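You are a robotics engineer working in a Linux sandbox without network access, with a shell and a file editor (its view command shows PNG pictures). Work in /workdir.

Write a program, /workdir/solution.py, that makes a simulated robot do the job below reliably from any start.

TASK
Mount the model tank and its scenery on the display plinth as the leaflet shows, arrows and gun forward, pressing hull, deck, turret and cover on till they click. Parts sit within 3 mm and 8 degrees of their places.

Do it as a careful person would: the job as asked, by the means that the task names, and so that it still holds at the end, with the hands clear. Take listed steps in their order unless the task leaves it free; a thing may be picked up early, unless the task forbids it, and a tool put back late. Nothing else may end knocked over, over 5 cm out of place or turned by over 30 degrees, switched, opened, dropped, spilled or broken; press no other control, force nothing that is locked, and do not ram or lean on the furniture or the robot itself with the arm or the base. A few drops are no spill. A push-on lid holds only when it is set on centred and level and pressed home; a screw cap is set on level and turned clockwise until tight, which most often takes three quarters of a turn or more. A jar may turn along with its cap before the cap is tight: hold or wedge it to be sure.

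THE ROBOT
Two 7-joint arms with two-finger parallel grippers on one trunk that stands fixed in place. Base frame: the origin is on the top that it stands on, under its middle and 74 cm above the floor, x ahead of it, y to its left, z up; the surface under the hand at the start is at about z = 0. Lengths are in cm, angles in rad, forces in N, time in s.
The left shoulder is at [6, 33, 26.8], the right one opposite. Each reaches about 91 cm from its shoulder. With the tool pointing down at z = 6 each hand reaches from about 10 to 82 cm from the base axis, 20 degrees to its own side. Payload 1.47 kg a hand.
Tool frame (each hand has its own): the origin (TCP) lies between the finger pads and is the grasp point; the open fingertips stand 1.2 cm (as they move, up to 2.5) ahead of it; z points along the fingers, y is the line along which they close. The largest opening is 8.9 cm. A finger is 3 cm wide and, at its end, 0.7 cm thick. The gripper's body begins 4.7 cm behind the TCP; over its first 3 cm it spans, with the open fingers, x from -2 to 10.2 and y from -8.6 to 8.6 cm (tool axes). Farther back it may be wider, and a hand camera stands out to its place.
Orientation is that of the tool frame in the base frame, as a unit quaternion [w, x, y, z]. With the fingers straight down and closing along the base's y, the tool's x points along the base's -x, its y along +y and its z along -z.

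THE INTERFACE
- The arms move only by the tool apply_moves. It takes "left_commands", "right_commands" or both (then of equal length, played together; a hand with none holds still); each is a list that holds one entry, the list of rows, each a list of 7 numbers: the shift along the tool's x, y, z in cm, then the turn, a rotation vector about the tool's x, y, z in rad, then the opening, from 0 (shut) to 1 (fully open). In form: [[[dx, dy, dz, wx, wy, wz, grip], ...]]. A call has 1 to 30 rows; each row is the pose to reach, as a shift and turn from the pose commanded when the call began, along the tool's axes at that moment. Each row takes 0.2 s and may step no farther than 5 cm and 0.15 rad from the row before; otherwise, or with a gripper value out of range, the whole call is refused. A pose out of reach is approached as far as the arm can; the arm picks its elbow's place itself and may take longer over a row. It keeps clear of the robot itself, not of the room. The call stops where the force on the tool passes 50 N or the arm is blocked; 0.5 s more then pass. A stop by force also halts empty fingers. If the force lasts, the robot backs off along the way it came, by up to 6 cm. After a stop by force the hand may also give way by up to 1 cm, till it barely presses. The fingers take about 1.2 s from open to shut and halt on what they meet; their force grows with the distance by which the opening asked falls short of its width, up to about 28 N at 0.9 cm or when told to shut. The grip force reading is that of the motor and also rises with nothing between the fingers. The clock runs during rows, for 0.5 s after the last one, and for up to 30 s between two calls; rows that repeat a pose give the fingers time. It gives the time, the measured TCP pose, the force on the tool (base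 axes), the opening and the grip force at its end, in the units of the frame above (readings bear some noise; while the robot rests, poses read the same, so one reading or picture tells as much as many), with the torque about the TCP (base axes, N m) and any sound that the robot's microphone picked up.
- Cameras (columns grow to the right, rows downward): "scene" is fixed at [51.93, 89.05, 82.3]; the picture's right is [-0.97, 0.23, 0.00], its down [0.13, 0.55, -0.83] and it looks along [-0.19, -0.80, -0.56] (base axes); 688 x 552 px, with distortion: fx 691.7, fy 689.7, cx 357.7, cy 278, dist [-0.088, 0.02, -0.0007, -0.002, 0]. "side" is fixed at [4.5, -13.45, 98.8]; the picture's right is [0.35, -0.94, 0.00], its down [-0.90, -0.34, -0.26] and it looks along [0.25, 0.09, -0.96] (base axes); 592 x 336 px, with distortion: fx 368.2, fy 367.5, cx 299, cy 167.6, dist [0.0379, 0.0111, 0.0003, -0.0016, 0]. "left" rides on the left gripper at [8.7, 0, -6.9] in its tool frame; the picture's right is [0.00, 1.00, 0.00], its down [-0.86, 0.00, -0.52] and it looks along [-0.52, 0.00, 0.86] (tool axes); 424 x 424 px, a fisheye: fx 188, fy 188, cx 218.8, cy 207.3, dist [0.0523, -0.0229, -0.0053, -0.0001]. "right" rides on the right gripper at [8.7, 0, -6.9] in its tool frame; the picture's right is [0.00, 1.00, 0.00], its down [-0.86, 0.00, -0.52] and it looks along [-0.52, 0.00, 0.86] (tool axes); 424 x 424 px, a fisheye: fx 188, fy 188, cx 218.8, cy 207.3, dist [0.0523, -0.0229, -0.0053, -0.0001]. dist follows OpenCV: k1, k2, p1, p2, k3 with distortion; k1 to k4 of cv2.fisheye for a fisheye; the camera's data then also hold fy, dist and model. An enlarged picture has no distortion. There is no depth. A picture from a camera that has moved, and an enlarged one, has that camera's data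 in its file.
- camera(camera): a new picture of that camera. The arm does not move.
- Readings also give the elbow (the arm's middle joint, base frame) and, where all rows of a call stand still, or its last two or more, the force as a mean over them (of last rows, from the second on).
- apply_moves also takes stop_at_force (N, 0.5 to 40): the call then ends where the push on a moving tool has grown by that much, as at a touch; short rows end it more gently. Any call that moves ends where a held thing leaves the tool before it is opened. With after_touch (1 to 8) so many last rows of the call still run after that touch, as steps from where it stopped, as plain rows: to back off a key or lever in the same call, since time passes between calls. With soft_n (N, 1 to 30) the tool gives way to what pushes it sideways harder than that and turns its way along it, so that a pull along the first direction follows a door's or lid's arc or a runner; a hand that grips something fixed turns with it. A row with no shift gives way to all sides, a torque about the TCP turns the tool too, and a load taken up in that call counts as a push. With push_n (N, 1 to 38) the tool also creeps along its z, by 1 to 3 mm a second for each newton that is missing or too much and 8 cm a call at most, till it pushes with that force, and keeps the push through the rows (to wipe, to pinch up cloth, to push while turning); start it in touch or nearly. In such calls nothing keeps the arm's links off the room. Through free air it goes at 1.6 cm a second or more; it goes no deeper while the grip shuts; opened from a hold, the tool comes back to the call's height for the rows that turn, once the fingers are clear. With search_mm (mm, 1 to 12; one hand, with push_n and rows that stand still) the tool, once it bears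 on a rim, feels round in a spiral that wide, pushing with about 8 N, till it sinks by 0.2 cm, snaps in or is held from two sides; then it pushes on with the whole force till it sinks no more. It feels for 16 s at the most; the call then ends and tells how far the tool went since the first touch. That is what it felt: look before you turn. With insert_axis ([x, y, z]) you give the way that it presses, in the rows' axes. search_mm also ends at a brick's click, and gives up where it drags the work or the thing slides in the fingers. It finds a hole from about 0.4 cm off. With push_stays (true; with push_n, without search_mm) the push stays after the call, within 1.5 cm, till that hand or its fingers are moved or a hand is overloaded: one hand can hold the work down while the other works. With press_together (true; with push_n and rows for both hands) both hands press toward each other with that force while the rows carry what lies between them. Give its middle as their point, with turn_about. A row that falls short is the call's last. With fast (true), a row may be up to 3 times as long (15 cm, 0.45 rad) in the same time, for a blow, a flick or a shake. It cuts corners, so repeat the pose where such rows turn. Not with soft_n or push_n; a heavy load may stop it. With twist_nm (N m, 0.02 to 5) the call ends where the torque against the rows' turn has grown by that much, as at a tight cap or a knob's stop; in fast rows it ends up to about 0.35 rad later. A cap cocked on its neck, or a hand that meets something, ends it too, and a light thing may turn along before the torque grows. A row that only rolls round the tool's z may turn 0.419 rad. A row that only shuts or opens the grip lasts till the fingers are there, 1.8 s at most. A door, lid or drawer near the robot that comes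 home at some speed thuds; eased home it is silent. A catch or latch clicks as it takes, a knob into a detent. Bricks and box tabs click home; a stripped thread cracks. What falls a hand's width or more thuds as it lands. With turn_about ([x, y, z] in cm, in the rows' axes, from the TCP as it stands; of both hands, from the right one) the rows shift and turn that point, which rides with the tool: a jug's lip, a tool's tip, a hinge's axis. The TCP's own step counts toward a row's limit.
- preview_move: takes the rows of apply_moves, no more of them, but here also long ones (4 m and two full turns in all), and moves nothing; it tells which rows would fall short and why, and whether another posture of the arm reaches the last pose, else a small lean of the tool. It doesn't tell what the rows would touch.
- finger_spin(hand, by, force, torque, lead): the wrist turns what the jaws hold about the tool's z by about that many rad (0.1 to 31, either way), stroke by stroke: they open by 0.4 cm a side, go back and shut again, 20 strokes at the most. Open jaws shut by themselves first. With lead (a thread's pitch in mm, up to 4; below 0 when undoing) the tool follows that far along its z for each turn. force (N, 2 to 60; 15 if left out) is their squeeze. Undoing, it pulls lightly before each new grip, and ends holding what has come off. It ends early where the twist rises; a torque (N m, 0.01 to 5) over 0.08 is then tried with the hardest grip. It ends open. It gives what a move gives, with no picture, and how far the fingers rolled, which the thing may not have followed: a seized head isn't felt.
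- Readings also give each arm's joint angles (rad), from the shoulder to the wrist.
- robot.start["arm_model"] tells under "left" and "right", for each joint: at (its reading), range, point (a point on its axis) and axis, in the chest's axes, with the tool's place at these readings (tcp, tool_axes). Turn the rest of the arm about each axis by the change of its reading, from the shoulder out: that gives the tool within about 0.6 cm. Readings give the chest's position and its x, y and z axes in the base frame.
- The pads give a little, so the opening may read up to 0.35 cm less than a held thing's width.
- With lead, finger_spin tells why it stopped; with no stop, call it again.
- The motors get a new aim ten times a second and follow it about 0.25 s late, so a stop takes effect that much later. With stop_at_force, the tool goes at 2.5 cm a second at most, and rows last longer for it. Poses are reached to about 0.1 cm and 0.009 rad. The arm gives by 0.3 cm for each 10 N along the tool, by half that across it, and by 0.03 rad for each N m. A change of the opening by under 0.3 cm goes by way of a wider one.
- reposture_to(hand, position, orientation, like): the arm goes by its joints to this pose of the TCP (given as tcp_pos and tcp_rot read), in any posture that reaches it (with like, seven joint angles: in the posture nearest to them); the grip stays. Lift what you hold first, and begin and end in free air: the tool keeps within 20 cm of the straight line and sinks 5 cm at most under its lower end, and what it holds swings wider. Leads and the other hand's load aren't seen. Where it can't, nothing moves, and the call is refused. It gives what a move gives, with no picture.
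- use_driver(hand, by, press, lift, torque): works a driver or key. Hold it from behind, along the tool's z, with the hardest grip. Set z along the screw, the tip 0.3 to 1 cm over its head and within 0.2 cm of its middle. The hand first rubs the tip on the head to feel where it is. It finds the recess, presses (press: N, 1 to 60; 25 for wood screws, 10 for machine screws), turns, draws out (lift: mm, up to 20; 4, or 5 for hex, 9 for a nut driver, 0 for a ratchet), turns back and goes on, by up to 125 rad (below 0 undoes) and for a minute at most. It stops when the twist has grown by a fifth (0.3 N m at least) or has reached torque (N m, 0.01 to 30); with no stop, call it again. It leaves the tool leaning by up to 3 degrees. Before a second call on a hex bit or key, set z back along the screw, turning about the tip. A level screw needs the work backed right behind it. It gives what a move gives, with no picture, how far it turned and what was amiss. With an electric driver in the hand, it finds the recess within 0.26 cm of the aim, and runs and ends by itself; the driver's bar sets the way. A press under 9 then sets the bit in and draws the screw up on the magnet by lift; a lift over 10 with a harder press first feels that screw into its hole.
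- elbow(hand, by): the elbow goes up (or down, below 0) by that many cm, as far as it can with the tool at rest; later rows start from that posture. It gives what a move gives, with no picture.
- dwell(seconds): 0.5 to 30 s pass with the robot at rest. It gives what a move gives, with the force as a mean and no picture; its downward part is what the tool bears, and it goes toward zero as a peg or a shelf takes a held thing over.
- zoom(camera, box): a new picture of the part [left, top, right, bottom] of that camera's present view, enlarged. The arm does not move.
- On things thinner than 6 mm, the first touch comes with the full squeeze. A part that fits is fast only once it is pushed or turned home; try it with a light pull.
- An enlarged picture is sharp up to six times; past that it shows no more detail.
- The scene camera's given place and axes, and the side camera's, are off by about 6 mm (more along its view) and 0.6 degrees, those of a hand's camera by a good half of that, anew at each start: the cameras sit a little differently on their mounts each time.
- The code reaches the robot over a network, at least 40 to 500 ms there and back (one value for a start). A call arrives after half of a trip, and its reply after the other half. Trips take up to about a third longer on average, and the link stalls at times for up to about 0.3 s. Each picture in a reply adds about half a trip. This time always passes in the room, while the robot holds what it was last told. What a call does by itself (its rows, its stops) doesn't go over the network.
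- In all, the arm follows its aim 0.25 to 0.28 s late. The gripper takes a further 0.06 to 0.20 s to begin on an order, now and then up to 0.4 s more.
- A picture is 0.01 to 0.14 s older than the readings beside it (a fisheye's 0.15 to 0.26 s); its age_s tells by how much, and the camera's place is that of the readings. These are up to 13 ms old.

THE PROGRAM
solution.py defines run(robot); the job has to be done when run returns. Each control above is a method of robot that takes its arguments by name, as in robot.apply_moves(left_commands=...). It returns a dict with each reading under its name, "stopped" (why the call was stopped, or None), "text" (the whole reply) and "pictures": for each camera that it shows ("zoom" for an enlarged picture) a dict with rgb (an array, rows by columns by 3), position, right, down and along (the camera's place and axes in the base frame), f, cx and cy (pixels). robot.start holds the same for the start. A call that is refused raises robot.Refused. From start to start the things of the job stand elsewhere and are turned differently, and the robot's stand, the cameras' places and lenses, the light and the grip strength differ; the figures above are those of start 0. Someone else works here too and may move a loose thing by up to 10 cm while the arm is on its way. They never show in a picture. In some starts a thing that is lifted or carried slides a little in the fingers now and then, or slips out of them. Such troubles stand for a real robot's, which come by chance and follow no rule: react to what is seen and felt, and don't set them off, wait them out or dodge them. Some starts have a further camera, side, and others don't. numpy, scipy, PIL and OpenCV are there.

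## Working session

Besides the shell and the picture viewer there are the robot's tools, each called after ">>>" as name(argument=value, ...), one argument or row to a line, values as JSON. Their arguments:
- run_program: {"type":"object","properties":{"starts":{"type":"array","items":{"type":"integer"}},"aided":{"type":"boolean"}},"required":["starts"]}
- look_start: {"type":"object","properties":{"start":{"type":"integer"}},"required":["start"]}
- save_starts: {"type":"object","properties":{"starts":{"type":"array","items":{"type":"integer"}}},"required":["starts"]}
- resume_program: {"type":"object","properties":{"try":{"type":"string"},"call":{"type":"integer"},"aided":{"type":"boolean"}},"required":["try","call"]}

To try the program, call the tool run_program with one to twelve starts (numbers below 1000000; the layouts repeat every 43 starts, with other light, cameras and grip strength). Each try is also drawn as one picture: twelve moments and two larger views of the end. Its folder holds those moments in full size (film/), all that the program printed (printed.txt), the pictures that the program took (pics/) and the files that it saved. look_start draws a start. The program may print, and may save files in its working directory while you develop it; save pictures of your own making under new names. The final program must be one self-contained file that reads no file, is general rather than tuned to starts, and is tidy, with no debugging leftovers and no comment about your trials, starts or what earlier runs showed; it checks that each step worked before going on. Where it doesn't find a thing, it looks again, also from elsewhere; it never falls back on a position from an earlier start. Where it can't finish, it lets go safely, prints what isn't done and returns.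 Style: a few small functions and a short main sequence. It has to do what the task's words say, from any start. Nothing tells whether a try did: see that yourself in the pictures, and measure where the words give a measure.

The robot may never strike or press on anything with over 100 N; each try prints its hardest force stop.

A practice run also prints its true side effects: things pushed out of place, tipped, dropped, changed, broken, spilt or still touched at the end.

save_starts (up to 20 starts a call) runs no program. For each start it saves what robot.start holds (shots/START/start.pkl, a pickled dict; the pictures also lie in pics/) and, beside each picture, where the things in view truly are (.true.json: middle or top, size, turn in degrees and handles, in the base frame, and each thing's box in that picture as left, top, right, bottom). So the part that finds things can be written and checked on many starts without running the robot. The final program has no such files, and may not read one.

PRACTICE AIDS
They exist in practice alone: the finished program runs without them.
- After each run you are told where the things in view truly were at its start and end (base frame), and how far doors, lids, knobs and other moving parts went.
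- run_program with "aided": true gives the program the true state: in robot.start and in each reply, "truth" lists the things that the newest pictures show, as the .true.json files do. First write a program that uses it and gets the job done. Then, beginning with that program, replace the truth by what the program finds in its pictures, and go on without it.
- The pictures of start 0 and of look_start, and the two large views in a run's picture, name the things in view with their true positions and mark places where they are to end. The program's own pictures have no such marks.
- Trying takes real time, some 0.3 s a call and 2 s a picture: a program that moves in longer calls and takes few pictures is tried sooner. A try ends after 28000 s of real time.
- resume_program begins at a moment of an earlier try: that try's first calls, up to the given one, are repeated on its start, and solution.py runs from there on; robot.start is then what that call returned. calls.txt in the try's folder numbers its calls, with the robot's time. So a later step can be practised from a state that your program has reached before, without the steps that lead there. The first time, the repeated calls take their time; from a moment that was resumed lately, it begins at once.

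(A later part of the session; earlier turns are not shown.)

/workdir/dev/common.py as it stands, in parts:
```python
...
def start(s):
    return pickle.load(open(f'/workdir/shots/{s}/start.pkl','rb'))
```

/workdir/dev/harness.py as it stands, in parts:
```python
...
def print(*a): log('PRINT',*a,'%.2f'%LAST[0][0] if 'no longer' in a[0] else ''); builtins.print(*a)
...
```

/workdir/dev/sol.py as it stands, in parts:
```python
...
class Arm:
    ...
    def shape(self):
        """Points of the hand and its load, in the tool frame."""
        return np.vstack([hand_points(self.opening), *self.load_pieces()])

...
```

>>> run_program(
  starts=[1121,1122,1123,1124,1125,1126,1127,1128,1129,1130,1131,1132],
)

```text
start 1121: the program ran to its end; ended at 639 s after 316 calls; force stops 0; side effects: none; picture: runs/105_start1121/film.png
truly, at the start (base frame, cm): display plinth middle [18.0, -11.3, 1.2], turned 54.0 degrees; miniature brick wall middle [40.2, -36.6, 1.2], turned 9.0 degrees; name plate middle [35.9, 14.4, 1.0], turned 114.0 degrees; miniature fir tree middle [34.3, -3.7, 2.1], turned 149.0 degrees; miniature oil drums middle [36.3, -30.4, 0.9], turned 63.0 degrees; tracked lower hull middle [20.2, -29.2, 0.9], turned -102.0 degrees; model deck middle [32.9, -13.5, 0.5], turned 120.0 degrees; model turret middle [44.3, -18.9, 0.7], turned 92.0 degrees; clear display cover middle [19.4, 18.0, 2.9], turned 86.0 degrees; display case leaflet middle [58.3, -7.1, 13.3], turned -92.0 degrees; toy tank carton middle [62.0, 29.1, 15.0], turned -92.0 degrees; toy tank carton middle [62.0, 29.5, 5.0], turned -89.0 degrees
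truly, at the end (base frame, cm): display plinth middle [18.2, -11.3, 1.2], turned 54.0 degrees; miniature brick wall middle [12.6, -16.2, 2.5], turned -126.0 degrees; name plate middle [15.6, -17.9, 2.3], turned 54.0 degrees; miniature fir tree middle [21.9, -4.0, 3.4], turned -131.0 degrees; miniature oil drums middle [24.0, -5.6, 2.2], turned 54.0 degrees; tracked lower hull middle [18.7, -10.7, 2.7], turned 54.0 degrees; model deck middle [18.7, -10.7, 3.8], turned 54.0 degrees; model turret middle [16.9, -13.2, 4.6], turned 54.0 degrees; clear display cover middle [18.2, -11.3, 3.9], turned 54.0 degrees; display case leaflet middle [58.3, -7.1, 13.3], turned -92.0 degrees
Setback: the left arm fell short.
All parts are mounted.

start 1122: the program ran to its end; ended at 632 s after 327 calls; force stops 0; side effects: none; picture: runs/105_start1122/film.png
truly, at the start (base frame, cm): display plinth middle [28.6, -8.7, 1.2], turned -86.0 degrees; miniature brick wall middle [25.2, 6.1, 1.2], turned -27.0 degrees; name plate middle [38.8, -9.0, 1.0], turned -17.0 degrees; miniature fir tree middle [20.9, -13.0, 2.1], turned 27.0 degrees; miniature oil drums middle [37.9, 1.6, 0.9], turned 146.0 degrees; tracked lower hull middle [19.3, -23.6, 0.9], turned 176.0 degrees; model deck middle [32.6, -26.7, 0.5], turned 171.0 degrees; model turret middle [46.2, -12.5, 0.7], turned 91.0 degrees; clear display cover middle [43.1, 19.9, 2.9], turned 5.0 degrees; display case leaflet middle [64.4, -6.5, 13.3], turned -90.0 degrees; toy tank carton middle [67.0, 29.1, 15.0], turned -92.0 degrees; toy tank carton middle [67.0, 29.5, 5.0], turned -89.0 degrees
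truly, at the end (base frame, cm): display plinth middle [28.7, -8.4, 1.2], turned -85.0 degrees; miniature brick wall middle [29.8, -1.1, 2.5], turned 95.0 degrees; name plate middle [26.3, -1.7, 2.3], turned 95.0 degrees; miniature fir tree middle [30.6, -16.4, 3.4], turned -6.0 degrees; miniature oil drums middle [28.0, -16.5, 2.2], turned -85.0 degrees; tracked lower hull middle [28.7, -9.2, 2.7], turned -85.0 degrees; model deck middle [28.7, -9.2, 3.8], turned -85.0 degrees; model turret middle [28.5, -6.1, 4.6], turned -85.0 degrees; clear display cover middle [28.7, -8.4, 3.9], turned 95.0 degrees; toy tank carton middle [67.0, 29.1, 15.0], turned -92.0 degrees; commander figure middle [45.0, 46.0, 1.7], turned -90.0 degrees
Setback: the turret did not show at the expected place.
Setback: the cover slipped out of the fingers.
All parts are mounted.

start 1123: the program ran to its end; ended at 769 s after 318 calls; force stops 0; side effects: none; picture: runs/105_start1123/film.png
truly, at the start (base frame, cm): display plinth middle [30.7, -9.5, 1.2], turned 40.0 degrees; miniature brick wall middle [39.8, 3.3, 1.2], turned 38.0 degrees; name plate middle [27.6, -28.8, 1.0], turned 94.0 degrees; miniature fir tree middle [46.4, -20.8, 2.1], turned 124.0 degrees; miniature oil drums middle [48.4, 9.1, 0.9], turned 47.0 degrees; tracked lower hull middle [20.4, -25.5, 0.9], turned -75.0 degrees; model deck middle [36.5, -27.7, 0.5], turned -76.0 degrees; model turret middle [47.0, -32.3, 0.7], turned -109.0 degrees; clear display cover middle [27.1, 22.0, 2.9], turned 40.0 degrees; display case leaflet middle [64.0, -12.9, 13.3], turned -92.0 degrees; toy tank carton middle [67.0, 29.1, 15.0], turned -92.0 degrees; toy tank carton middle [67.0, 29.5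, 5.0], turned -89.0 degrees
truly, at the end (base frame, cm): display plinth middle [30.8, -9.4, 1.2], turned 41.0 degrees; miniature brick wall middle [24.3, -12.8, 2.5], turned 41.0 degrees; name plate middle [26.8, -15.2, 2.3], turned 41.0 degrees; miniature fir tree middle [36.0, -3.0, 3.4], turned -170.0 degrees; miniature oil drums middle [37.7, -5.1, 2.2], turned 41.0 degrees; tracked lower hull middle [31.4, -8.8, 2.7], turned 41.0 degrees; model deck middle [31.4, -8.8, 3.8], turned 41.0 degrees; model turret middle [29.1, -10.8, 4.6], turned 41.0 degrees; clear display cover middle [30.8, -9.4, 3.9], turned 41.0 degrees; toy tank carton middle [67.0, 29.1, 15.0], turned -92.0 degrees; commander figure middle [45.0, 46.0, 1.7], turned -90.0 degrees
All parts are mounted.

start 1124: the program ran to its end; ended at 722 s after 326 calls; force stops 0; side effects: none; picture: runs/105_start1124/film.png
truly, at the start (base frame, cm): display plinth middle [21.7, -1.9, 1.2], turned 173.0 degrees; miniature brick wall middle [31.1, 6.8, 1.2], turned 12.0 degrees; name plate middle [34.7, -5.8, 1.0], turned -84.0 degrees; miniature fir tree middle [37.1, 10.4, 2.1], turned 75.0 degrees; miniature oil drums middle [45.1, -36.6, 0.9], turned 86.0 degrees; tracked lower hull middle [37.7, -15.6, 0.9], turned 173.0 degrees; model deck middle [37.2, -31.9, 0.5], turned -99.0 degrees; model turret middle [6.6, -13.6, 0.7], turned -20.0 degrees; clear display cover middle [31.0, 19.8, 2.9], turned -174.0 degrees; display case leaflet middle [63.2, -9.7, 13.3], turned -90.0 degrees; toy tank carton middle [67.0, 29.1, 15.0], turned -92.0 degrees; toy tank carton middle [67.0, 29.5, 5.0], turned -89.0 degrees
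truly, at the end (base frame, cm): display plinth middle [22.0, -2.3, 1.2], turned 173.0 degrees; miniature brick wall middle [28.9, -4.8, 2.5], turned -7.0 degrees; name plate middle [29.0, -1.3, 2.3], turned 173.0 degrees; miniature fir tree middle [13.8, -2.6, 3.4], turned 98.0 degrees; miniature oil drums middle [14.2, 0.0, 2.2], turned 173.0 degrees; tracked lower hull middle [21.2, -2.2, 2.7], turned 173.0 degrees; model deck middle [21.2, -2.2, 3.8], turned 173.0 degrees; model turret middle [24.2, -2.5, 4.6], turned 173.0 degrees; clear display cover middle [22.0, -2.3, 3.9], turned 173.0 degrees; toy tank carton middle [67.0, 29.1, 15.0], turned -92.0 degrees; commander figure middle [45.0, 46.0, 1.7], turned -90.0 degrees
Setback: the deck slipped out of the fingers.
All parts are mounted.

start 1125: the program ran to its end; ended at 616 s after 287 calls; force stops 0; side effects: none; picture: runs/105_start1125/film.png
truly, at the start (base frame, cm): display plinth middle [28.7, 26.8, 1.2], turned -43.0 degrees; miniature brick wall middle [48.9, -7.8, 1.2], turned -167.0 degrees; name plate middle [26.8, -7.1, 1.0], turned 36.0 degrees; miniature fir tree middle [17.0, -5.4, 2.1], turned -92.0 degrees; miniature oil drums middle [37.8, -6.6, 0.9], turned -138.0 degrees; tracked lower hull middle [15.6, -18.9, 0.9], turned 127.0 degrees; model deck middle [31.5, -20.6, 0.5], turned -163.0 degrees; model turret middle [47.6, -25.1, 0.7], turned 124.0 degrees; clear display cover middle [37.1, 8.4, 2.9], turned 11.0 degrees; display case leaflet middle [63.8, -5.4, 13.3], turned -91.0 degrees; toy tank carton middle [67.0, 29.1, 15.0], turned -92.0 degrees; commander figure middle [45.0, 46.0, 1.7], turned -90.0 degrees; turret roof middle [36.6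, 45.1, 0.8], turned -84.0 degrees; toy tank carton middle [67.0, 29.5, 5.0], turned -89.0 degrees; toy turret middle [27.0, 45.1, 1.0], turned -95.0 degrees; toy tank chassis middle [28.5, 62.5, 3.0], turned -90.0 degrees
truly, at the end (base frame, cm): display plinth middle [28.8, 26.8, 1.2], turned -43.0 degrees; miniature brick wall middle [24.7, 33.0, 2.5], turned -43.0 degrees; name plate middle [22.5, 30.2, 2.3], turned 137.0 degrees; miniature fir tree middle [35.6, 22.2, 3.4], turned -112.0 degrees; miniature oil drums middle [33.7, 20.4, 2.2], turned -43.0 degrees; tracked lower hull middle [29.4, 26.2, 2.7], turned -43.0 degrees; model deck middle [29.3, 26.3, 3.8], turned -43.0 degrees; model turret middle [27.1, 28.4, 4.6], turned -43.0 degrees; clear display cover middle [28.8, 26.8, 3.9], turned 137.0 degrees; toy tank carton middle [67.0, 29.1, 15.0], turned -92.0 degrees; commander figure middle [45.0, 46.0, 1.7], turned -90.0 degrees
All parts are mounted.

start 1126: the program ran to its end; ended at 556 s after 286 calls; force stops 0; side effects: none; picture: runs/105_start1126/film.png
truly, at the start (base frame, cm): display plinth middle [27.2, -6.6, 1.2], turned -97.0 degrees; miniature brick wall middle [45.6, 15.1, 1.2], turned -115.0 degrees; name plate middle [43.7, 5.4, 1.0], turned 83.0 degrees; miniature fir tree middle [34.2, 16.3, 2.1], turned -7.0 degrees; miniature oil drums middle [50.4, 4.9, 0.9], turned 111.0 degrees; tracked lower hull middle [34.4, -22.9, 0.9], turned -15.0 degrees; model deck middle [38.7, -9.1, 0.5], turned 61.0 degrees; model turret middle [39.6, -34.0, 0.7], turned 30.0 degrees; clear display cover middle [30.0, 9.0, 2.9], turned 4.0 degrees; toy tank carton middle [67.0, 29.1, 15.0], turned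 -92.0 degrees; toy tank carton middle [67.0, 29.5, 5.0], turned -89.0 degrees; display case leaflet middle [64.2, -9.9, 13.3], turned -91.0 degrees; commander figure middle [45.0, 46.0, 1.7], turned -90.0 degrees; turret roof middle [36.6, 45.1, 0.8], turned -84.0 degrees; toy turret middle [27.0, 45.1, 1.0], turned -95.0 degrees
truly, at the end (base frame, cm): display plinth middle [27.1, -6.4, 1.2], turned -97.0 degrees; miniature brick wall middle [29.6, 0.5, 2.5], turned -97.0 degrees; name plate middle [26.2, 0.7, 2.3], turned 83.0 degrees; miniature fir tree middle [27.4, -14.6, 3.4], turned -113.0 degrees; miniature oil drums middle [24.8, -14.1, 2.2], turned 83.0 degrees; tracked lower hull middle [27.0, -7.2, 2.7], turned -97.0 degrees; model deck middle [27.0, -7.2, 3.8], turned -97.0 degrees; model turret middle [27.3, -4.2, 4.6], turned -97.0 degrees; clear display cover middle [27.1, -6.4, 3.9], turned 83.0 degrees; toy tank carton middle [67.0, 29.1, 15.0], turned -92.0 degrees; commander figure middle [45.0, 46.0, 1.7], turned -90.0 degrees
All parts are mounted.

start 1127: the program ran to its end; ended at 2460 s after 1078 calls; force stops 0; side effects: none; picture: runs/105_start1127/film.png
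truly, at the start (base frame, cm): display plinth middle [17.6, -6.8, 1.2], turned -2.0 degrees; miniature brick wall middle [35.1, 1.1, 1.2], turned 36.0 degrees; name plate middle [23.3, -16.9, 1.0], turned -103.0 degrees; miniature fir tree middle [27.2, 3.1, 2.1], turned 71.0 degrees; miniature oil drums middle [29.7, -13.8, 0.9], turned -156.0 degrees; tracked lower hull middle [28.5, -27.2, 0.9], turned -77.0 degrees; model deck middle [45.6, -7.4, 0.5], turned 166.0 degrees; model turret middle [44.7, -26.4, 0.7], turned 84.0 degrees; clear display cover middle [28.9, 12.4, 2.9], turned 167.0 degrees; display case leaflet middle [64.2, -8.3, 13.3], turned -92.0 degrees; toy tank carton middle [67.0, 29.1, 15.0], turned -92.0 degrees
truly, at the end (base frame, cm): display plinth middle [18.7, -6.4, 1.2], turned -4.0 degrees; miniature brick wall middle [11.6, -4.3, 2.5], turned -4.0 degrees; name plate middle [11.7, -7.8, 2.3], turned 176.0 degrees; miniature fir tree middle [26.8, -5.6, 3.4], turned 25.0 degrees; miniature oil drums middle [26.6, -8.3, 2.2], turned 176.0 degrees; tracked lower hull middle [38.0, -8.6, 0.9], turned 113.0 degrees; model deck middle [38.0, -8.6, 2.0], turned 113.0 degrees; model turret middle [44.7, -26.4, 0.7], turned 84.0 degrees; clear display cover middle [28.9, 12.4, 2.9], turned 167.0 degrees; toy tank carton middle [67.0, 29.1, 15.0], turned -92.0 degrees; commander figure middle [45.0, 46.0, 1.7], turned -90.0 degrees
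Setback: the deck slipped out of the fingers.
Setback: the deck did not go into its seat.
Setback: the deck did not show at the expected place.
Setback: the deck did not show at the expected place.
Setback: the deck did not go into its seat.
Setback: the plinth did not show at the expected place.
Setback: the deck did not show at the expected place.
Setback: the deck did not show at the expected place.
Setback: the deck did not go into its seat.
Setback: the tree slipped out of the fingers.
Setback: the deck did not show at the expected place.
Setback: the deck did not show at the expected place.
Not mounted: deck, turret, cover.

start 1128: the program ran to its end; ended at 605 s after 285 calls; force stops 0; side effects: none; picture: runs/105_start1128/film.png
truly, at the start (base frame, cm): display plinth middle [29.1, 2.0, 1.2], turned 171.0 degrees; miniature brick wall middle [31.4, -10.8, 1.2], turned -102.0 degrees; name plate middle [29.5, -19.5, 1.0], turned 154.0 degrees; miniature fir tree middle [27.2, -25.6, 2.1], turned -160.0 degrees; miniature oil drums middle [42.6, -9.3, 0.9], turned -54.0 degrees; tracked lower hull middle [56.2, -33.1, 0.9], turned -7.0 degrees; model deck middle [39.9, -19.1, 0.5], turned -25.0 degrees; model turret middle [43.9, -34.0, 0.7], turned 109.0 degrees; clear display cover middle [39.8, 18.7, 2.9], turned 151.0 degrees; display case leaflet middle [63.0, -5.1, 13.3], turned -89.0 degrees; toy tank carton middle [67.0, 29.1, 15.0], turned -92.0 degrees; toy tank carton middle [67.0, 29.5, 5.0], turned -89.0 degrees; commander figure middle [45.0, 46.0, 1.7], turned -90.0 degrees; turret roof middle [36.5, 45.1, 0.8], turned -84.0 degrees
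truly, at the end (base frame, cm): display plinth middle [29.4, 1.9, 1.2], turned 171.0 degrees; miniature brick wall middle [36.2, -0.9, 2.5], turned 171.0 degrees; name plate middle [36.5, 2.6, 2.3], turned 171.0 degrees; miniature fir tree middle [21.2, 1.9, 3.4], turned -70.0 degrees; miniature oil drums middle [21.7, 4.5, 2.2], turned -9.0 degrees; tracked lower hull middle [28.6, 2.0, 2.7], turned 171.0 degrees; model deck middle [28.6, 2.0, 3.8], turned 171.0 degrees; model turret middle [31.6, 1.6, 4.6], turned 171.0 degrees; clear display cover middle [29.4, 1.9, 3.9], turned 171.0 degrees; toy tank carton middle [67.0, 29.1, 15.0], turned -92.0 degrees; commander figure middle [45.0, 46.0, 1.7], turned -90.0 degrees
Setback: the hull did not show at the expected place.
All parts are mounted.

start 1129: the program ran to its end; ended at 587 s after 274 calls; force stops 0; side effects: none; picture: runs/105_start1129/film.png
truly, at the start (base frame, cm): display plinth middle [21.3, -3.7, 1.2], turned 149.0 degrees; miniature brick wall middle [35.3, -36.5, 1.2], turned 142.0 degrees; name plate middle [27.7, 8.4, 1.0], turned 42.0 degrees; miniature fir tree middle [36.4, 6.2, 2.1], turned 152.0 degrees; miniature oil drums middle [36.5, -10.7, 0.9], turned 45.0 degrees; tracked lower hull middle [26.9, -26.3, 0.9], turned 175.0 degrees; model deck middle [45.7, -14.7, 0.5], turned -126.0 degrees; model turret middle [47.4, -32.0, 0.7], turned 108.0 degrees; clear display cover middle [36.6, 17.5, 2.9], turned -166.0 degrees; toy tank carton middle [67.0, 29.1, 15.0], turned -92.0 degrees; display case leaflet middle [62.8, -7.1, 13.3], turned -90.0 degrees; toy tank carton middle [67.0, 29.5, 5.0], turned -89.0 degrees; commander figure middle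 [45.0, 46.0, 1.7], turned -90.0 degrees; turret roof middle [36.6, 45.1, 0.8], turned -84.0 degrees
truly, at the end (base frame, cm): display plinth middle [21.3, -3.8, 1.2], turned 148.0 degrees; miniature brick wall middle [26.6, -9.0, 2.5], turned 148.0 degrees; name plate middle [28.1, -5.9, 2.3], turned -32.0 degrees; miniature fir tree middle [13.7, -0.6, 3.4], turned 156.0 degrees; miniature oil drums middle [15.2, 1.5, 2.2], turned -32.0 degrees; tracked lower hull middle [20.6, -3.4, 2.7], turned 148.0 degrees; model deck middle [20.6, -3.4, 3.8], turned 148.0 degrees; model turret middle [23.2, -5.0, 4.6], turned 148.0 degrees; clear display cover middle [21.3, -3.8, 3.9], turned -32.0 degrees; toy tank carton middle [67.0, 29.1, 15.0], turned -92.0 degrees; commander figure middle [45.0, 46.0, 1.7], turned -90.0 degrees
All parts are mounted.

start 1130: the program ran to its end; ended at 592 s after 275 calls; force stops 0; side effects: none; picture: runs/105_start1130/film.png
truly, at the start (base frame, cm): display plinth middle [32.5, -25.9, 1.2], turned -89.0 degrees; miniature brick wall middle [48.8, -28.1, 1.2], turned -174.0 degrees; name plate middle [39.3, -43.4, 1.0], turned -60.0 degrees; miniature fir tree middle [21.1, -18.3, 2.1], turned 36.0 degrees; miniature oil drums middle [24.0, 2.6, 0.9], turned 52.0 degrees; tracked lower hull middle [16.7, -46.6, 0.9], turned 23.0 degrees; model deck middle [43.3, -35.0, 0.5], turned 158.0 degrees; model turret middle [29.6, -42.3, 0.7], turned 163.0 degrees; clear display cover middle [35.1, -8.5, 2.9], turned 3.0 degrees; toy tank carton middle [67.0, 9.1, 15.0], turned -92.0 degrees; display case leaflet middle [63.6, -30.5, 13.3], turned -92.0 degrees; toy tank carton middle [67.0, 9.5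, 5.0], turned -89.0 degrees; commander figure middle [45.0, 26.0, 1.7], turned -90.0 degrees; turret roof middle [36.5, 25.1, 0.8], turned -84.0 degrees
truly, at the end (base frame, cm): display plinth middle [32.7, -26.1, 1.2], turned -89.0 degrees; miniature brick wall middle [34.3, -18.9, 2.5], turned -89.0 degrees; name plate middle [30.8, -19.3, 2.3], turned 91.0 degrees; miniature fir tree middle [34.1, -34.2, 3.4], turned -7.0 degrees; miniature oil drums middle [31.5, -34.2, 2.2], turned -89.0 degrees; tracked lower hull middle [32.7, -26.9, 2.7], turned -89.0 degrees; model deck middle [32.7, -26.9, 3.8], turned -89.0 degrees; model turret middle [32.7, -23.9, 4.6], turned -89.0 degrees; clear display cover middle [32.7, -26.1, 3.9], turned 91.0 degrees; toy tank leaflet middle [63.9, 45.5, 13.3], turned -90.0 degrees
All parts are mounted.

start 1131: the program ran to its end; ended at 979 s after 486 calls; force stops 0; side effects: none; picture: runs/105_start1131/film.png
truly, at the start (base frame, cm): display plinth middle [18.8, 2.3, 1.2], turned 165.0 degrees; miniature brick wall middle [42.8, -32.5, 1.2], turned -100.0 degrees; name plate middle [43.2, -3.8, 1.0], turned -153.0 degrees; miniature fir tree middle [25.7, -7.1, 2.1], turned 33.0 degrees; miniature oil drums middle [27.7, 17.6, 0.9], turned 142.0 degrees; tracked lower hull middle [6.1, -23.7, 0.9], turned -16.0 degrees; model deck middle [27.3, -24.2, 0.5], turned -89.0 degrees; model turret middle [30.1, -13.6, 0.7], turned -19.0 degrees; clear display cover middle [38.2, 12.8, 2.9], turned -89.0 degrees; toy tank carton middle [62.0, 29.1, 15.0], turned -92.0 degrees; display case leaflet middle [58.6, -6.3, 13.3], turned -87.0 degrees; toy tank carton middle [62.0, 29.5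, 5.0], turned -89.0 degrees; commander figure middle [40.0, 46.0, 1.7], turned -90.0 degrees; turret roof middle [31.5, 45.1, 0.8], turned -84.0 degrees; toy turret middle [22.0, 45.1, 1.0], turned -95.0 degrees
truly, at the end (base frame, cm): display plinth middle [19.2, 2.2, 1.2], turned 165.0 degrees; miniature brick wall middle [25.7, -1.3, 2.5], turned 165.0 degrees; name plate middle [26.3, 2.1, 2.3], turned -14.0 degrees; miniature fir tree middle [11.0, 2.9, 3.4], turned 18.0 degrees; miniature oil drums middle [11.7, 5.4, 2.2], turned 165.0 degrees; tracked lower hull middle [18.4, 2.4, 2.7], turned 165.0 degrees; model deck middle [18.4, 2.4, 3.8], turned 165.0 degrees; model turret middle [21.3, 1.6, 4.6], turned 165.0 degrees; clear display cover middle [19.2, 2.2, 3.9], turned 165.0 degrees; toy tank carton middle [62.0, 29.1, 15.0], turned -92.0 degrees; toy tank leaflet middle [58.9, 65.5, 13.3], turned -90.0 degrees; commander figure middle [40.0, 46.0, 1.7], turned -90.0 degrees
Setback: the hull did not show at the expected place.
Setback: the hull did not show at the expected place.
Setback: the hull did not show at the expected place.
Setback: the turret did not show at the expected place.
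All parts are mounted.

start 1132: the program ran to its end; ended at 636 s after 319 calls; force stops 0; side effects: none; picture: runs/105_start1132/film.png
truly, at the start (base frame, cm): display plinth middle [21.5, -11.1, 1.2], turned 174.0 degrees; miniature brick wall middle [36.4, -25.2, 1.2], turned -112.0 degrees; name plate middle [49.5, -35.2, 1.0], turned -178.0 degrees; miniature fir tree middle [50.3, -12.2, 2.1], turned 179.0 degrees; miniature oil drums middle [47.9, -30.6, 0.9], turned 151.0 degrees; tracked lower hull middle [24.1, -24.4, 0.9], turned -12.0 degrees; model deck middle [52.9, -44.1, 0.5], turned -173.0 degrees; model turret middle [35.1, -35.2, 0.7], turned 76.0 degrees; clear display cover middle [27.3, 10.2, 2.9], turned 119.0 degrees; display case leaflet middle [64.7, -14.7, 13.3], turned -90.0 degrees; toy tank carton middle [67.0, 19.1, 15.0], turned -92.0 degrees; toy tank carton middle [67.0, 19.5, 5.0], turned -89.0 degrees
truly, at the end (base frame, cm): display plinth middle [22.1, -11.0, 1.2], turned 173.0 degrees; miniature brick wall middle [29.0, -13.6, 2.5], turned 173.0 degrees; name plate middle [29.2, -10.1, 2.3], turned 173.0 degrees; miniature fir tree middle [13.9, -11.4, 3.4], turned 5.0 degrees; miniature oil drums middle [14.3, -8.8, 2.2], turned -7.0 degrees; tracked lower hull middle [21.3, -10.9, 2.7], turned 173.0 degrees; model deck middle [21.3, -10.9, 3.8], turned 173.0 degrees; model turret middle [24.4, -11.3, 4.6], turned 173.0 degrees; clear display cover middle [22.1, -11.0, 3.9], turned -7.0 degrees; toy tank leaflet middle [63.9, 55.5, 13.3], turned -90.0 degrees
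Setback: the drums did not show at the expected place.
Setback: the turret slipped out of the fingers.
All parts are mounted.
```

View /workdir/runs/105_start1127/film.png

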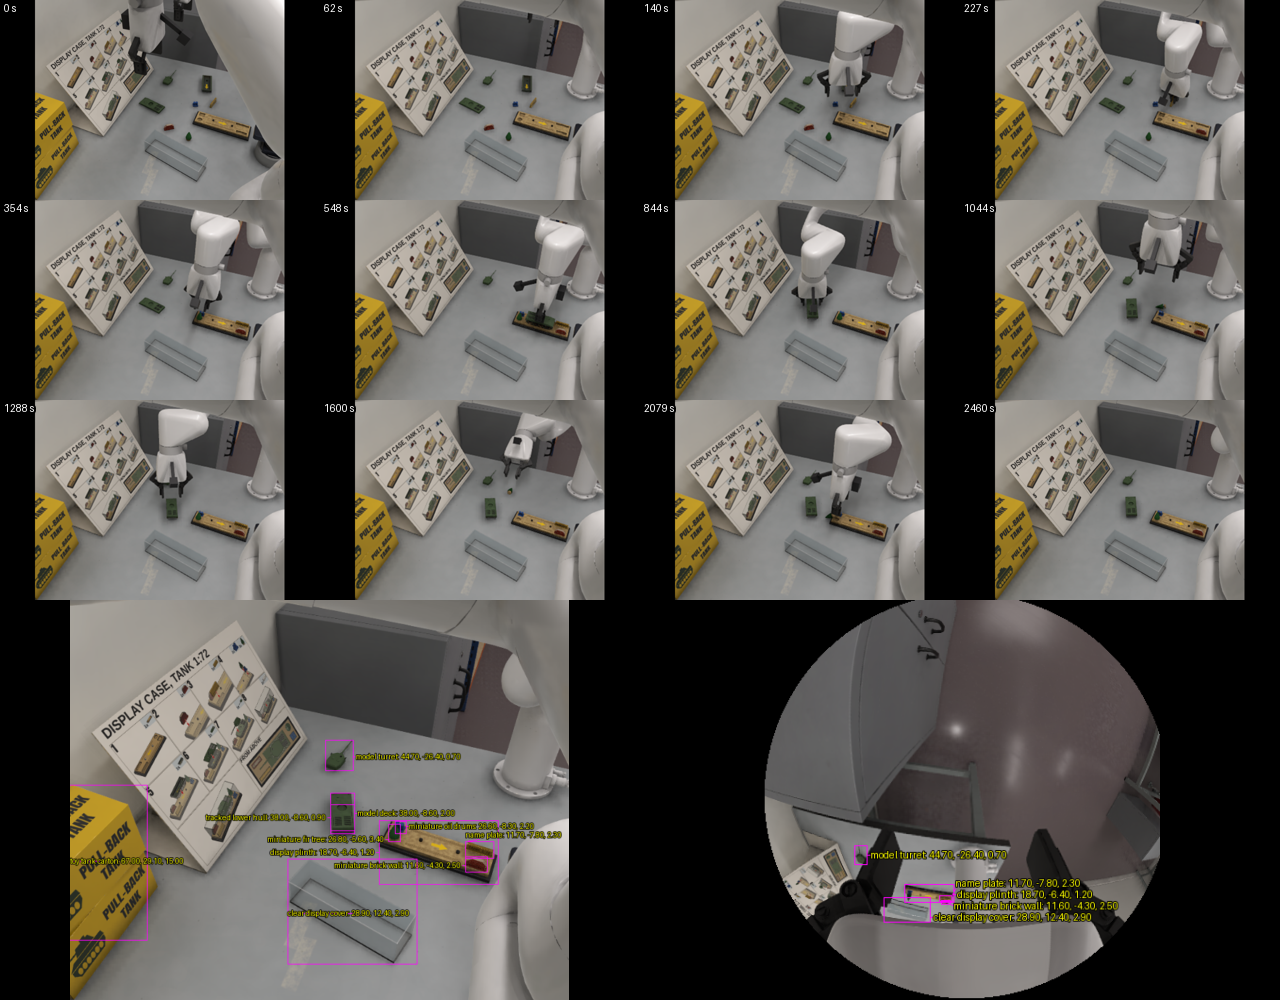

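```bash
cd /workdir/dev; cat endchk.py | head -20; python3 endchk.py <<'E'
1121 18.2 -11.3 54 12.6 -16.2 -126 15.6 -17.9 54 21.9 -4.0 -131 24.0 -5.6 54 18.7 -10.7 54 18.7 -10.7 54 16.9 -13.2 54 18.2 -11.3 54
1122 28.7 -8.4 -85 29.8 -1.1 95 26.3 -1.7 95 30.6 -16.4 -6 28.0 -16.5 -85 28.7 -9.2 -85 28.7 -9.2 -85 28.5 -6.1 -85 28.7 -8.4 95
1123 30.8 -9.4 41 24.3 -12.8 41 26.8 -15.2 41 36.0 -3.0 -170 37.7 -5.1 41 31.4 -8.8 41 31.4 -8.8 41 29.1 -10.8 41 30.8 -9.4 41
1124 22.0 -2.3 173 28.9 -4.8 -7 29.0 -1.3 173 13.8 -2.6 98 14.2 0.0 173 21.2 -2.2 173 21.2 -2.2 173 24.2 -2.5 173 22.0 -2.3 173
1125 28.8 26.8 -43 24.7 33.0 -43 22.5 30.2 137 35.6 22.2 -112 33.7 20.4 -43 29.4 26.2 -43 29.3 26.3 -43 27.1 28.4 -43 28.8 26.8 137
1126 27.1 -6.4 -97 29.6 0.5 -97 26.2 0.7 83 27.4 -14.6 -113 24.8 -14.1 83 27.0 -7.2 -97 27.0 -7.2 -97 27.3 -4.2 -97 27.1 -6.4 83
1128 29.4 1.9 171 36.2 -0.9 171 36.5 2.6 171 21.2 1.9 -70 21.7 4.5 -9 28.6 2.0 171 28.6 2.0 171 31.6 1.6 171 29.4 1.9 171
1129 21.3 -3.8 148 26.6 -9.0 148 28.1 -5.9 -32 13.7 -0.6 156 15.2 1.5 -32 20.6 -3.4 148 20.6 -3.4 148 23.2 -5.0 148 21.3 -3.8 -32
1130 32.7 -26.1 -89 34.3 -18.9 -89 30.8 -19.3 91 34.1 -34.2 -7 31.5 -34.2 -89 32.7 -26.9 -89 32.7 -26.9 -89 32.7 -23.9 -89 32.7 -26.1 91
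1131 19.2 2.2 165 25.7 -1.3 165 26.3 2.1 -14 11.0 2.9 18 11.7 5.4 165 18.4 2.4 165 18.4 2.4 165 21.3 1.6 165 19.2 2.2 165
1132 22.1 -11.0 173 29.0 -13.6 173 29.2 -10.1 173 13.9 -11.4 5 14.3 -8.8 -7 21.3 -10.9 173 21.3 -10.9 173 24.4 -11.3 173 22.1 -11.0 -7
E
ls ../runs/105_start1127/pics | grep png | awk 'NR>45 && NR<110' | tr '\n' ' '; ls ../runs/105_start1127/pics | wc -l
```

```text
from off import *
import sys
# rows: start, then x y yaw of plinth wall plate tree drums hull deck turret cover
names=['wall','name plate','tree','drums','hull','deck','turret','cover']; worst=np.zeros((8,2))
for line in sys.stdin:
    a=np.array(line.split(),float); P=a[1:].reshape(9,3); T=frame(*P[0,:2],0,np.radians(P[0,2])); out=[]
    for i,(n,p) in enumerate(zip(names,P[1:])):
        q=frame(*p[:2],0,np.radians(p[2]))@frame({'hull':.08,'turret':2.9}.get(n,0))
        d=norm((inv(T)@q)[:2,3]-KIT[n].seat[:2])*10; per=360 if n in('hull','deck','turret') else 180
        ang=0 if n=='tree' else abs((p[2]-P[0,2]+per/2)%per-per/2); worst[i]=np.maximum(worst[i],(d,ang)); out.append((d,ang))
    print(int(a[0]),'worst mm %.1f deg %.0f'%tuple(np.max(out,axis=0)))
print(dict(zip(names,worst.round(1).tolist())))
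1121 worst mm 0.9 deg 0
1122 worst mm 1.1 deg 0
1123 worst mm 1.2 deg 0
1124 worst mm 0.9 deg 0
1125 worst mm 1.5 deg 0
1126 worst mm 0.9 deg 0
1128 worst mm 0.7 deg 0
1129 worst mm 1.1 deg 0
1130 worst mm 0.9 deg 0
1131 worst mm 2.0 deg 1
1132 worst mm 1.0 deg 0
{'wall': [1.1, 0.0], 'name plate': [0.9, 1.0], 'tree': [1.5, 0.0], 'drums': [2.0, 0.0], 'hull': [1.0, 0.0], 'deck': [1.5, 0.0], 'turret': [0.9, 0.0], 'cover': [0.0, 0.0]}
1021_zoom.png 1023_zoom.png 1025_right.png 1027_zoom.png 1029_zoom.png 1035_zoom.png 103_zoom.png 1049_right.png 1051_zoom.png 1053_zoom.png 1055_zoom.png 1056_zoom.png 1057_zoom.png 1058_zoom.png 1063_zoom.png 1066_zoom.png 1080_right.png 1083_zoom.png 1085_zoom.png 1090_zoom.png 1093_zoom.png 1100_zoom.png 1113_zoom.png 1114_zoom.png 1115_zoom.png 1116_zoom.png 1117_zoom.png 1122_zoom.png 1128_right.png 1130_zoom.png 1132_zoom.png 1134_zoom.png 1135_zoom.png 1136_zoom.png 1137_zoom.png 1138_zoom.png 1145_zoom.png 120_zoom.png 124_zoom.png 132_zoom.png 148_zoom.png 152_zoom.png 159_zoom.png 173_zoom.png 176_zoom.png 184_zoom.png 199_zoom.png 200_zoom.png 201_zoom.png 202_zoom.png 203_zoom.png 209_zoom.png 212_zoom.png 220_zoom.png 235_zoom.png 238_zoom.png 250_right.png 252_zoom.png 255_zoom.png 257_zoom.png 258_zoom.png 259_zoom.png 260_zoom.png 261_zoom.png 568
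```

```bash
cd /workdir/runs/105_start1127; awk '$1>=205 && $1<=345 {printf "%s:%s:%s ",$1,$2,substr($4,1,1)}' calls.txt; python3 - <<'E'
import glob,cv2,numpy as np,os
fs=sorted([f for f in glob.glob('pics/*.png') if 205<=int(os.path.basename(f).split('_')[0])<=345],key=lambda f:int(os.path.basename(f).split('_')[0]))
print([os.path.basename(f) for f in fs])
T=[]
for f in fs[:42]:
    im=cv2.imread(f); s=220/max(im.shape[:2]); im=cv2.resize(im,None,fx=s,fy=s,interpolation=cv2.INTER_AREA); t=np.zeros((222,222,3),np.uint8); t[:im.shape[0],:im.shape[1]]=im
    cv2.putText(t,os.path.basename(f)[:3],(3,16),0,.55,(0,255,255),2); T.append(t)
while len(T)%7: T.append(T[0]*0)
cv2.imwrite('/workdir/dev/t1127.png',np.vstack([np.hstack(T[i:i+7]) for i in range(0,len(T),7)]))
E
```

```text
205:444.8:a 206:447.0:a 207:449.8:a 208:451.3:a 209:452.7:a 210:454.5:a 211:457.9:a 212:458.2:c 213:462.4:a 214:462.7:z 215:465.6:a 216:465.9:z 217:471.4:a 218:471.7:z 219:472.2:z 220:472.7:z 221:473.2:z 222:473.7:z 223:475.5:a 224:475.8:p 225:478.4:a 226:485.4:a 227:485.7:z 228:487.4:a 229:491.3:a 230:491.6:z 231:493.9:a 232:496.1:a 233:497.1:a 234:498.9:a 235:501.6:a 236:506.8:a 237:507.2:z 238:508.8:a 239:511.7:a 240:515.4:a 241:516.9:a 242:519.9:a 243:523.2:a 244:525.5:a 245:532.3:a 246:534.2:a 247:535.4:a 248:537.0:a 249:538.6:a 250:544.9:a 251:546.5:a 252:548.1:a 253:550.3:a 254:551.9:a 255:552.9:a 256:554.8:a 257:557.6:a 258:557.9:z 259:559.6:a 260:562.4:a 261:566.6:a 262:568.1:a 263:570.0:a 264:574.8:a 265:576.6:a 266:583.4:a 267:585.0:a 268:586.2:a 269:587.8:a 270:589.3:a 271:595.9:a 272:597.5:a 273:599.1:a 274:601.3:a 275:602.9:a 276:603.9:a 277:605.7:a 278:608.6:a 279:608.9:z 280:610.5:a 281:613.3:a 282:618.3:a 283:619.9:a 284:621.2:a 285:626.1:a 286:627.3:a 287:634.1:a 288:636.0:a 289:637.4:a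 290:639.0:a 291:640.4:a 292:646.1:a 293:647.7:a 294:649.3:a 295:651.6:a 296:653.2:a 297:654.2:a 298:656.0:a 299:657.5:a 300:662.7:a 301:666.9:a 302:668.1:a 303:670.1:a 304:671.9:a 305:675.4:a 306:675.6:c 307:679.7:a 308:680.0:z 309:681.8:e 310:685.9:a 311:686.2:z 312:691.7:a 313:692.0:z 314:692.6:z 315:693.1:z 316:693.6:z 317:694.1:z 318:695.9:a 319:696.2:p 320:702.5:a 321:709.4:a 322:709.7:z 323:711.4:a 324:712.8:a 325:714.2:a 326:721.0:a 327:722.1:a 328:722.4:c 329:726.4:a 330:726.7:z 331:729.7:a 332:730.0:z 333:735.6:a 334:735.9:z 335:736.5:z 336:737.0:z 337:737.5:z 338:738.0:z 339:744.7:a 340:745.0:p 341:751.8:a 342:753.2:a 343:760.0:a 344:760.3:z 345:760.8:p ['209_zoom.png', '212_zoom.png', '220_zoom.png', '235_zoom.png', '238_zoom.png', '250_right.png', '252_zoom.png', '255_zoom.png', '257_zoom.png', '258_zoom.png', '259_zoom.png', '260_zoom.png', '261_zoom.png', '266_zoom.png', '270_zoom.png', '277_zoom.png', '300_zoom.png', '322_zoom.png']
```

View /workdir/dev/t1127.png

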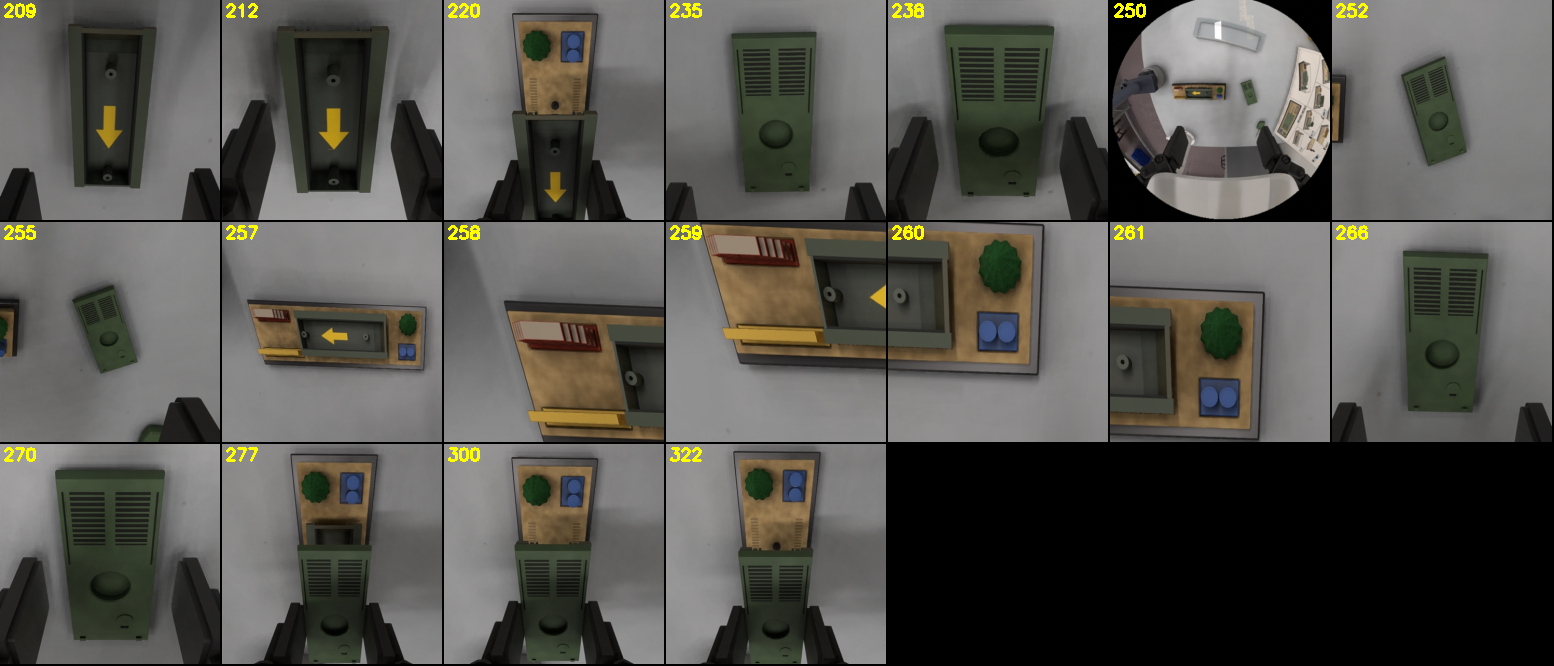

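```bash
cd /workdir; cat > solution.py <<'E'
def run(robot):
    print({k: v for k, v in robot.start.items() if k in ("heard", "stopped", "right_tcp_pos", "right_force", "right_width", "right_finger_force")})
    print(robot.start["text"][:900])
    o = robot.camera(camera="scene")
    print([(t["name"], t["centre"], t["tilt"], t["foot_top_z"]) for t in o["truth"] if t["name"] in ("model deck", "tracked lower hull", "display plinth")])
E
```

```text
(no output)
```

>>> resume_program(
  try="105_start1127",
  call=243,
  aided=true,
)

```text
start 1127: the program ran to its end; ended at 524 s after 1 calls; force stops 0; side effects: dc deck is still touched; picture: runs/106_start1127/film.png
truly, at the start (base frame, cm): display plinth middle [17.6, -6.8, 1.2], turned -2.0 degrees; miniature brick wall middle [35.1, 1.1, 1.2], turned 36.0 degrees; name plate middle [23.3, -16.9, 1.0], turned -103.0 degrees; miniature fir tree middle [27.2, 3.1, 2.1], turned 71.0 degrees; miniature oil drums middle [29.7, -13.8, 0.9], turned -156.0 degrees; tracked lower hull middle [28.5, -27.2, 0.9], turned -77.0 degrees; model deck middle [45.6, -7.4, 0.5], turned 166.0 degrees; model turret middle [44.7, -26.4, 0.7], turned 84.0 degrees; clear display cover middle [28.9, 12.4, 2.9], turned 167.0 degrees; display case leaflet middle [64.2, -8.3, 13.3], turned -92.0 degrees; toy tank carton middle [67.0, 29.1, 15.0], turned -92.0 degrees
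truly, at the end (base frame, cm): display plinth middle [18.0, -6.5, 1.2], turned -2.0 degrees; miniature brick wall middle [10.8, -4.6, 2.5], turned -2.0 degrees; name plate middle [11.0, -8.1, 2.3], turned 178.0 degrees; miniature fir tree middle [26.1, -5.5, 3.4], turned 101.0 degrees; miniature oil drums middle [25.9, -8.1, 2.2], turned 178.0 degrees; tracked lower hull middle [18.8, -6.5, 2.8], turned -2.0 degrees; model deck middle [18.8, -6.5, 3.9], turned -2.0 degrees; model turret middle [44.7, -26.4, 0.7], turned 84.0 degrees; clear display cover middle [28.9, 12.4, 2.9], turned 167.0 degrees; toy tank carton middle [67.0, 29.1, 15.0], turned -92.0 degrees; display case leaflet middle [64.2, -8.3, 13.3], turned -92.0 degrees; commander figure middle [45.0, 46.0, 1.7], turned -90.0 degrees
{'stopped': 'stopped in row 13 (right hand): the held thing left the tool; the commanded pose is now the measured one', 'right_tcp_pos': [18.83, -6.79, 6.79], 'right_force': [-0.1, -0.8, -0.1], 'right_width': 3.8, 'right_finger_force': 0.1}
time_s: 523.2
left_tcp_pos: [44.07, 47.96, 46.05]
left_tcp_rot: [-0.002, 1.0, 0.001, 0.001]
left_force: [0.4, -0.6, 0.0]
left_torque: [0.02, -0.01, 0.02]
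left_width: 8.87
left_finger_force: 0.2
left_joint angles: [-0.058, -0.147, -0.274, 1.517, -0.044, 1.763, -0.337]
left_elbow: [6.76, 34.36, 56.49]
right_tcp_pos: [18.83, -6.79, 6.79]
right_tcp_rot: [-0.002, 1.0, -0.015, 0.0]
right_force: [-0.1, -0.8, -0.1]
right_torque: [0.0, 0.03, -0.02]
right_width: 3.8
right_finger_force: 0.1
right_joint angles: [-1.421, 0.349, 2.457, 2.855, -0.394, 0.595, 1.426]
right_elbow: [10.33, -38.44, 55.63]
right joints allow a turn about the tool's z of: [1.745, -5.061]
chest position: [0.04, -0.01, 26.81]
chest axes: [[1.0, 0.0, 0.0], [0.0, 1.0, 0.0], [0.0, 0.0, 1.0]]
stopped in row 13 (right hand): the held thing left the tool; the commanded pose is now the measured one
[('display plinth', [18.0, -6.5, 1.2], 0, [0.0, 2.4]), ('tracked lower hull', [18.8, -6.5, 2.8], 0, [1.9, 3.7]), ('model deck', [18.8, -6.5, 3.9], 0, [3.4, 4.4])]
```

```bash
cd /workdir; cp solution.py dev/peek.py; cat dev/src_105/*.py > solution.py; md5sum solution.py; grep -h "HEARD" runs/*/log.txt | sed 's/.*HEARD //' | sort | uniq -c | sort -rn | head -20
```

```text
40bb15cdd8ad2bae663b3357f38cc6d3  solution.py
     10 thud 
      7 snap 
      4 pop 
      2 snap, pop 
      1 snap, snap 
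```

```bash
cd /workdir; cmp solution.py runs/105_start1132/solution.py && echo "identical to the tested file"; wc -l solution.py; tail -12 solution.py
```

```text
identical to the tested file
1380 solution.py
        return self.attempt(self.tackle, part) or any(self.attempt(self.recover, part) for _ in range(3))


def run(robot):
    job = Job(robot)
    while job.waiting() and job.work_on(job.waiting()[0]):
        pass
    if job.arm.load:
        job.attempt(job.arm.abandon)
    job.attempt(job.arm.park)
    undone = ", ".join(part.name for part in job.waiting())
    print(f"Not mounted: {undone}." if undone else "All parts are mounted.")
```

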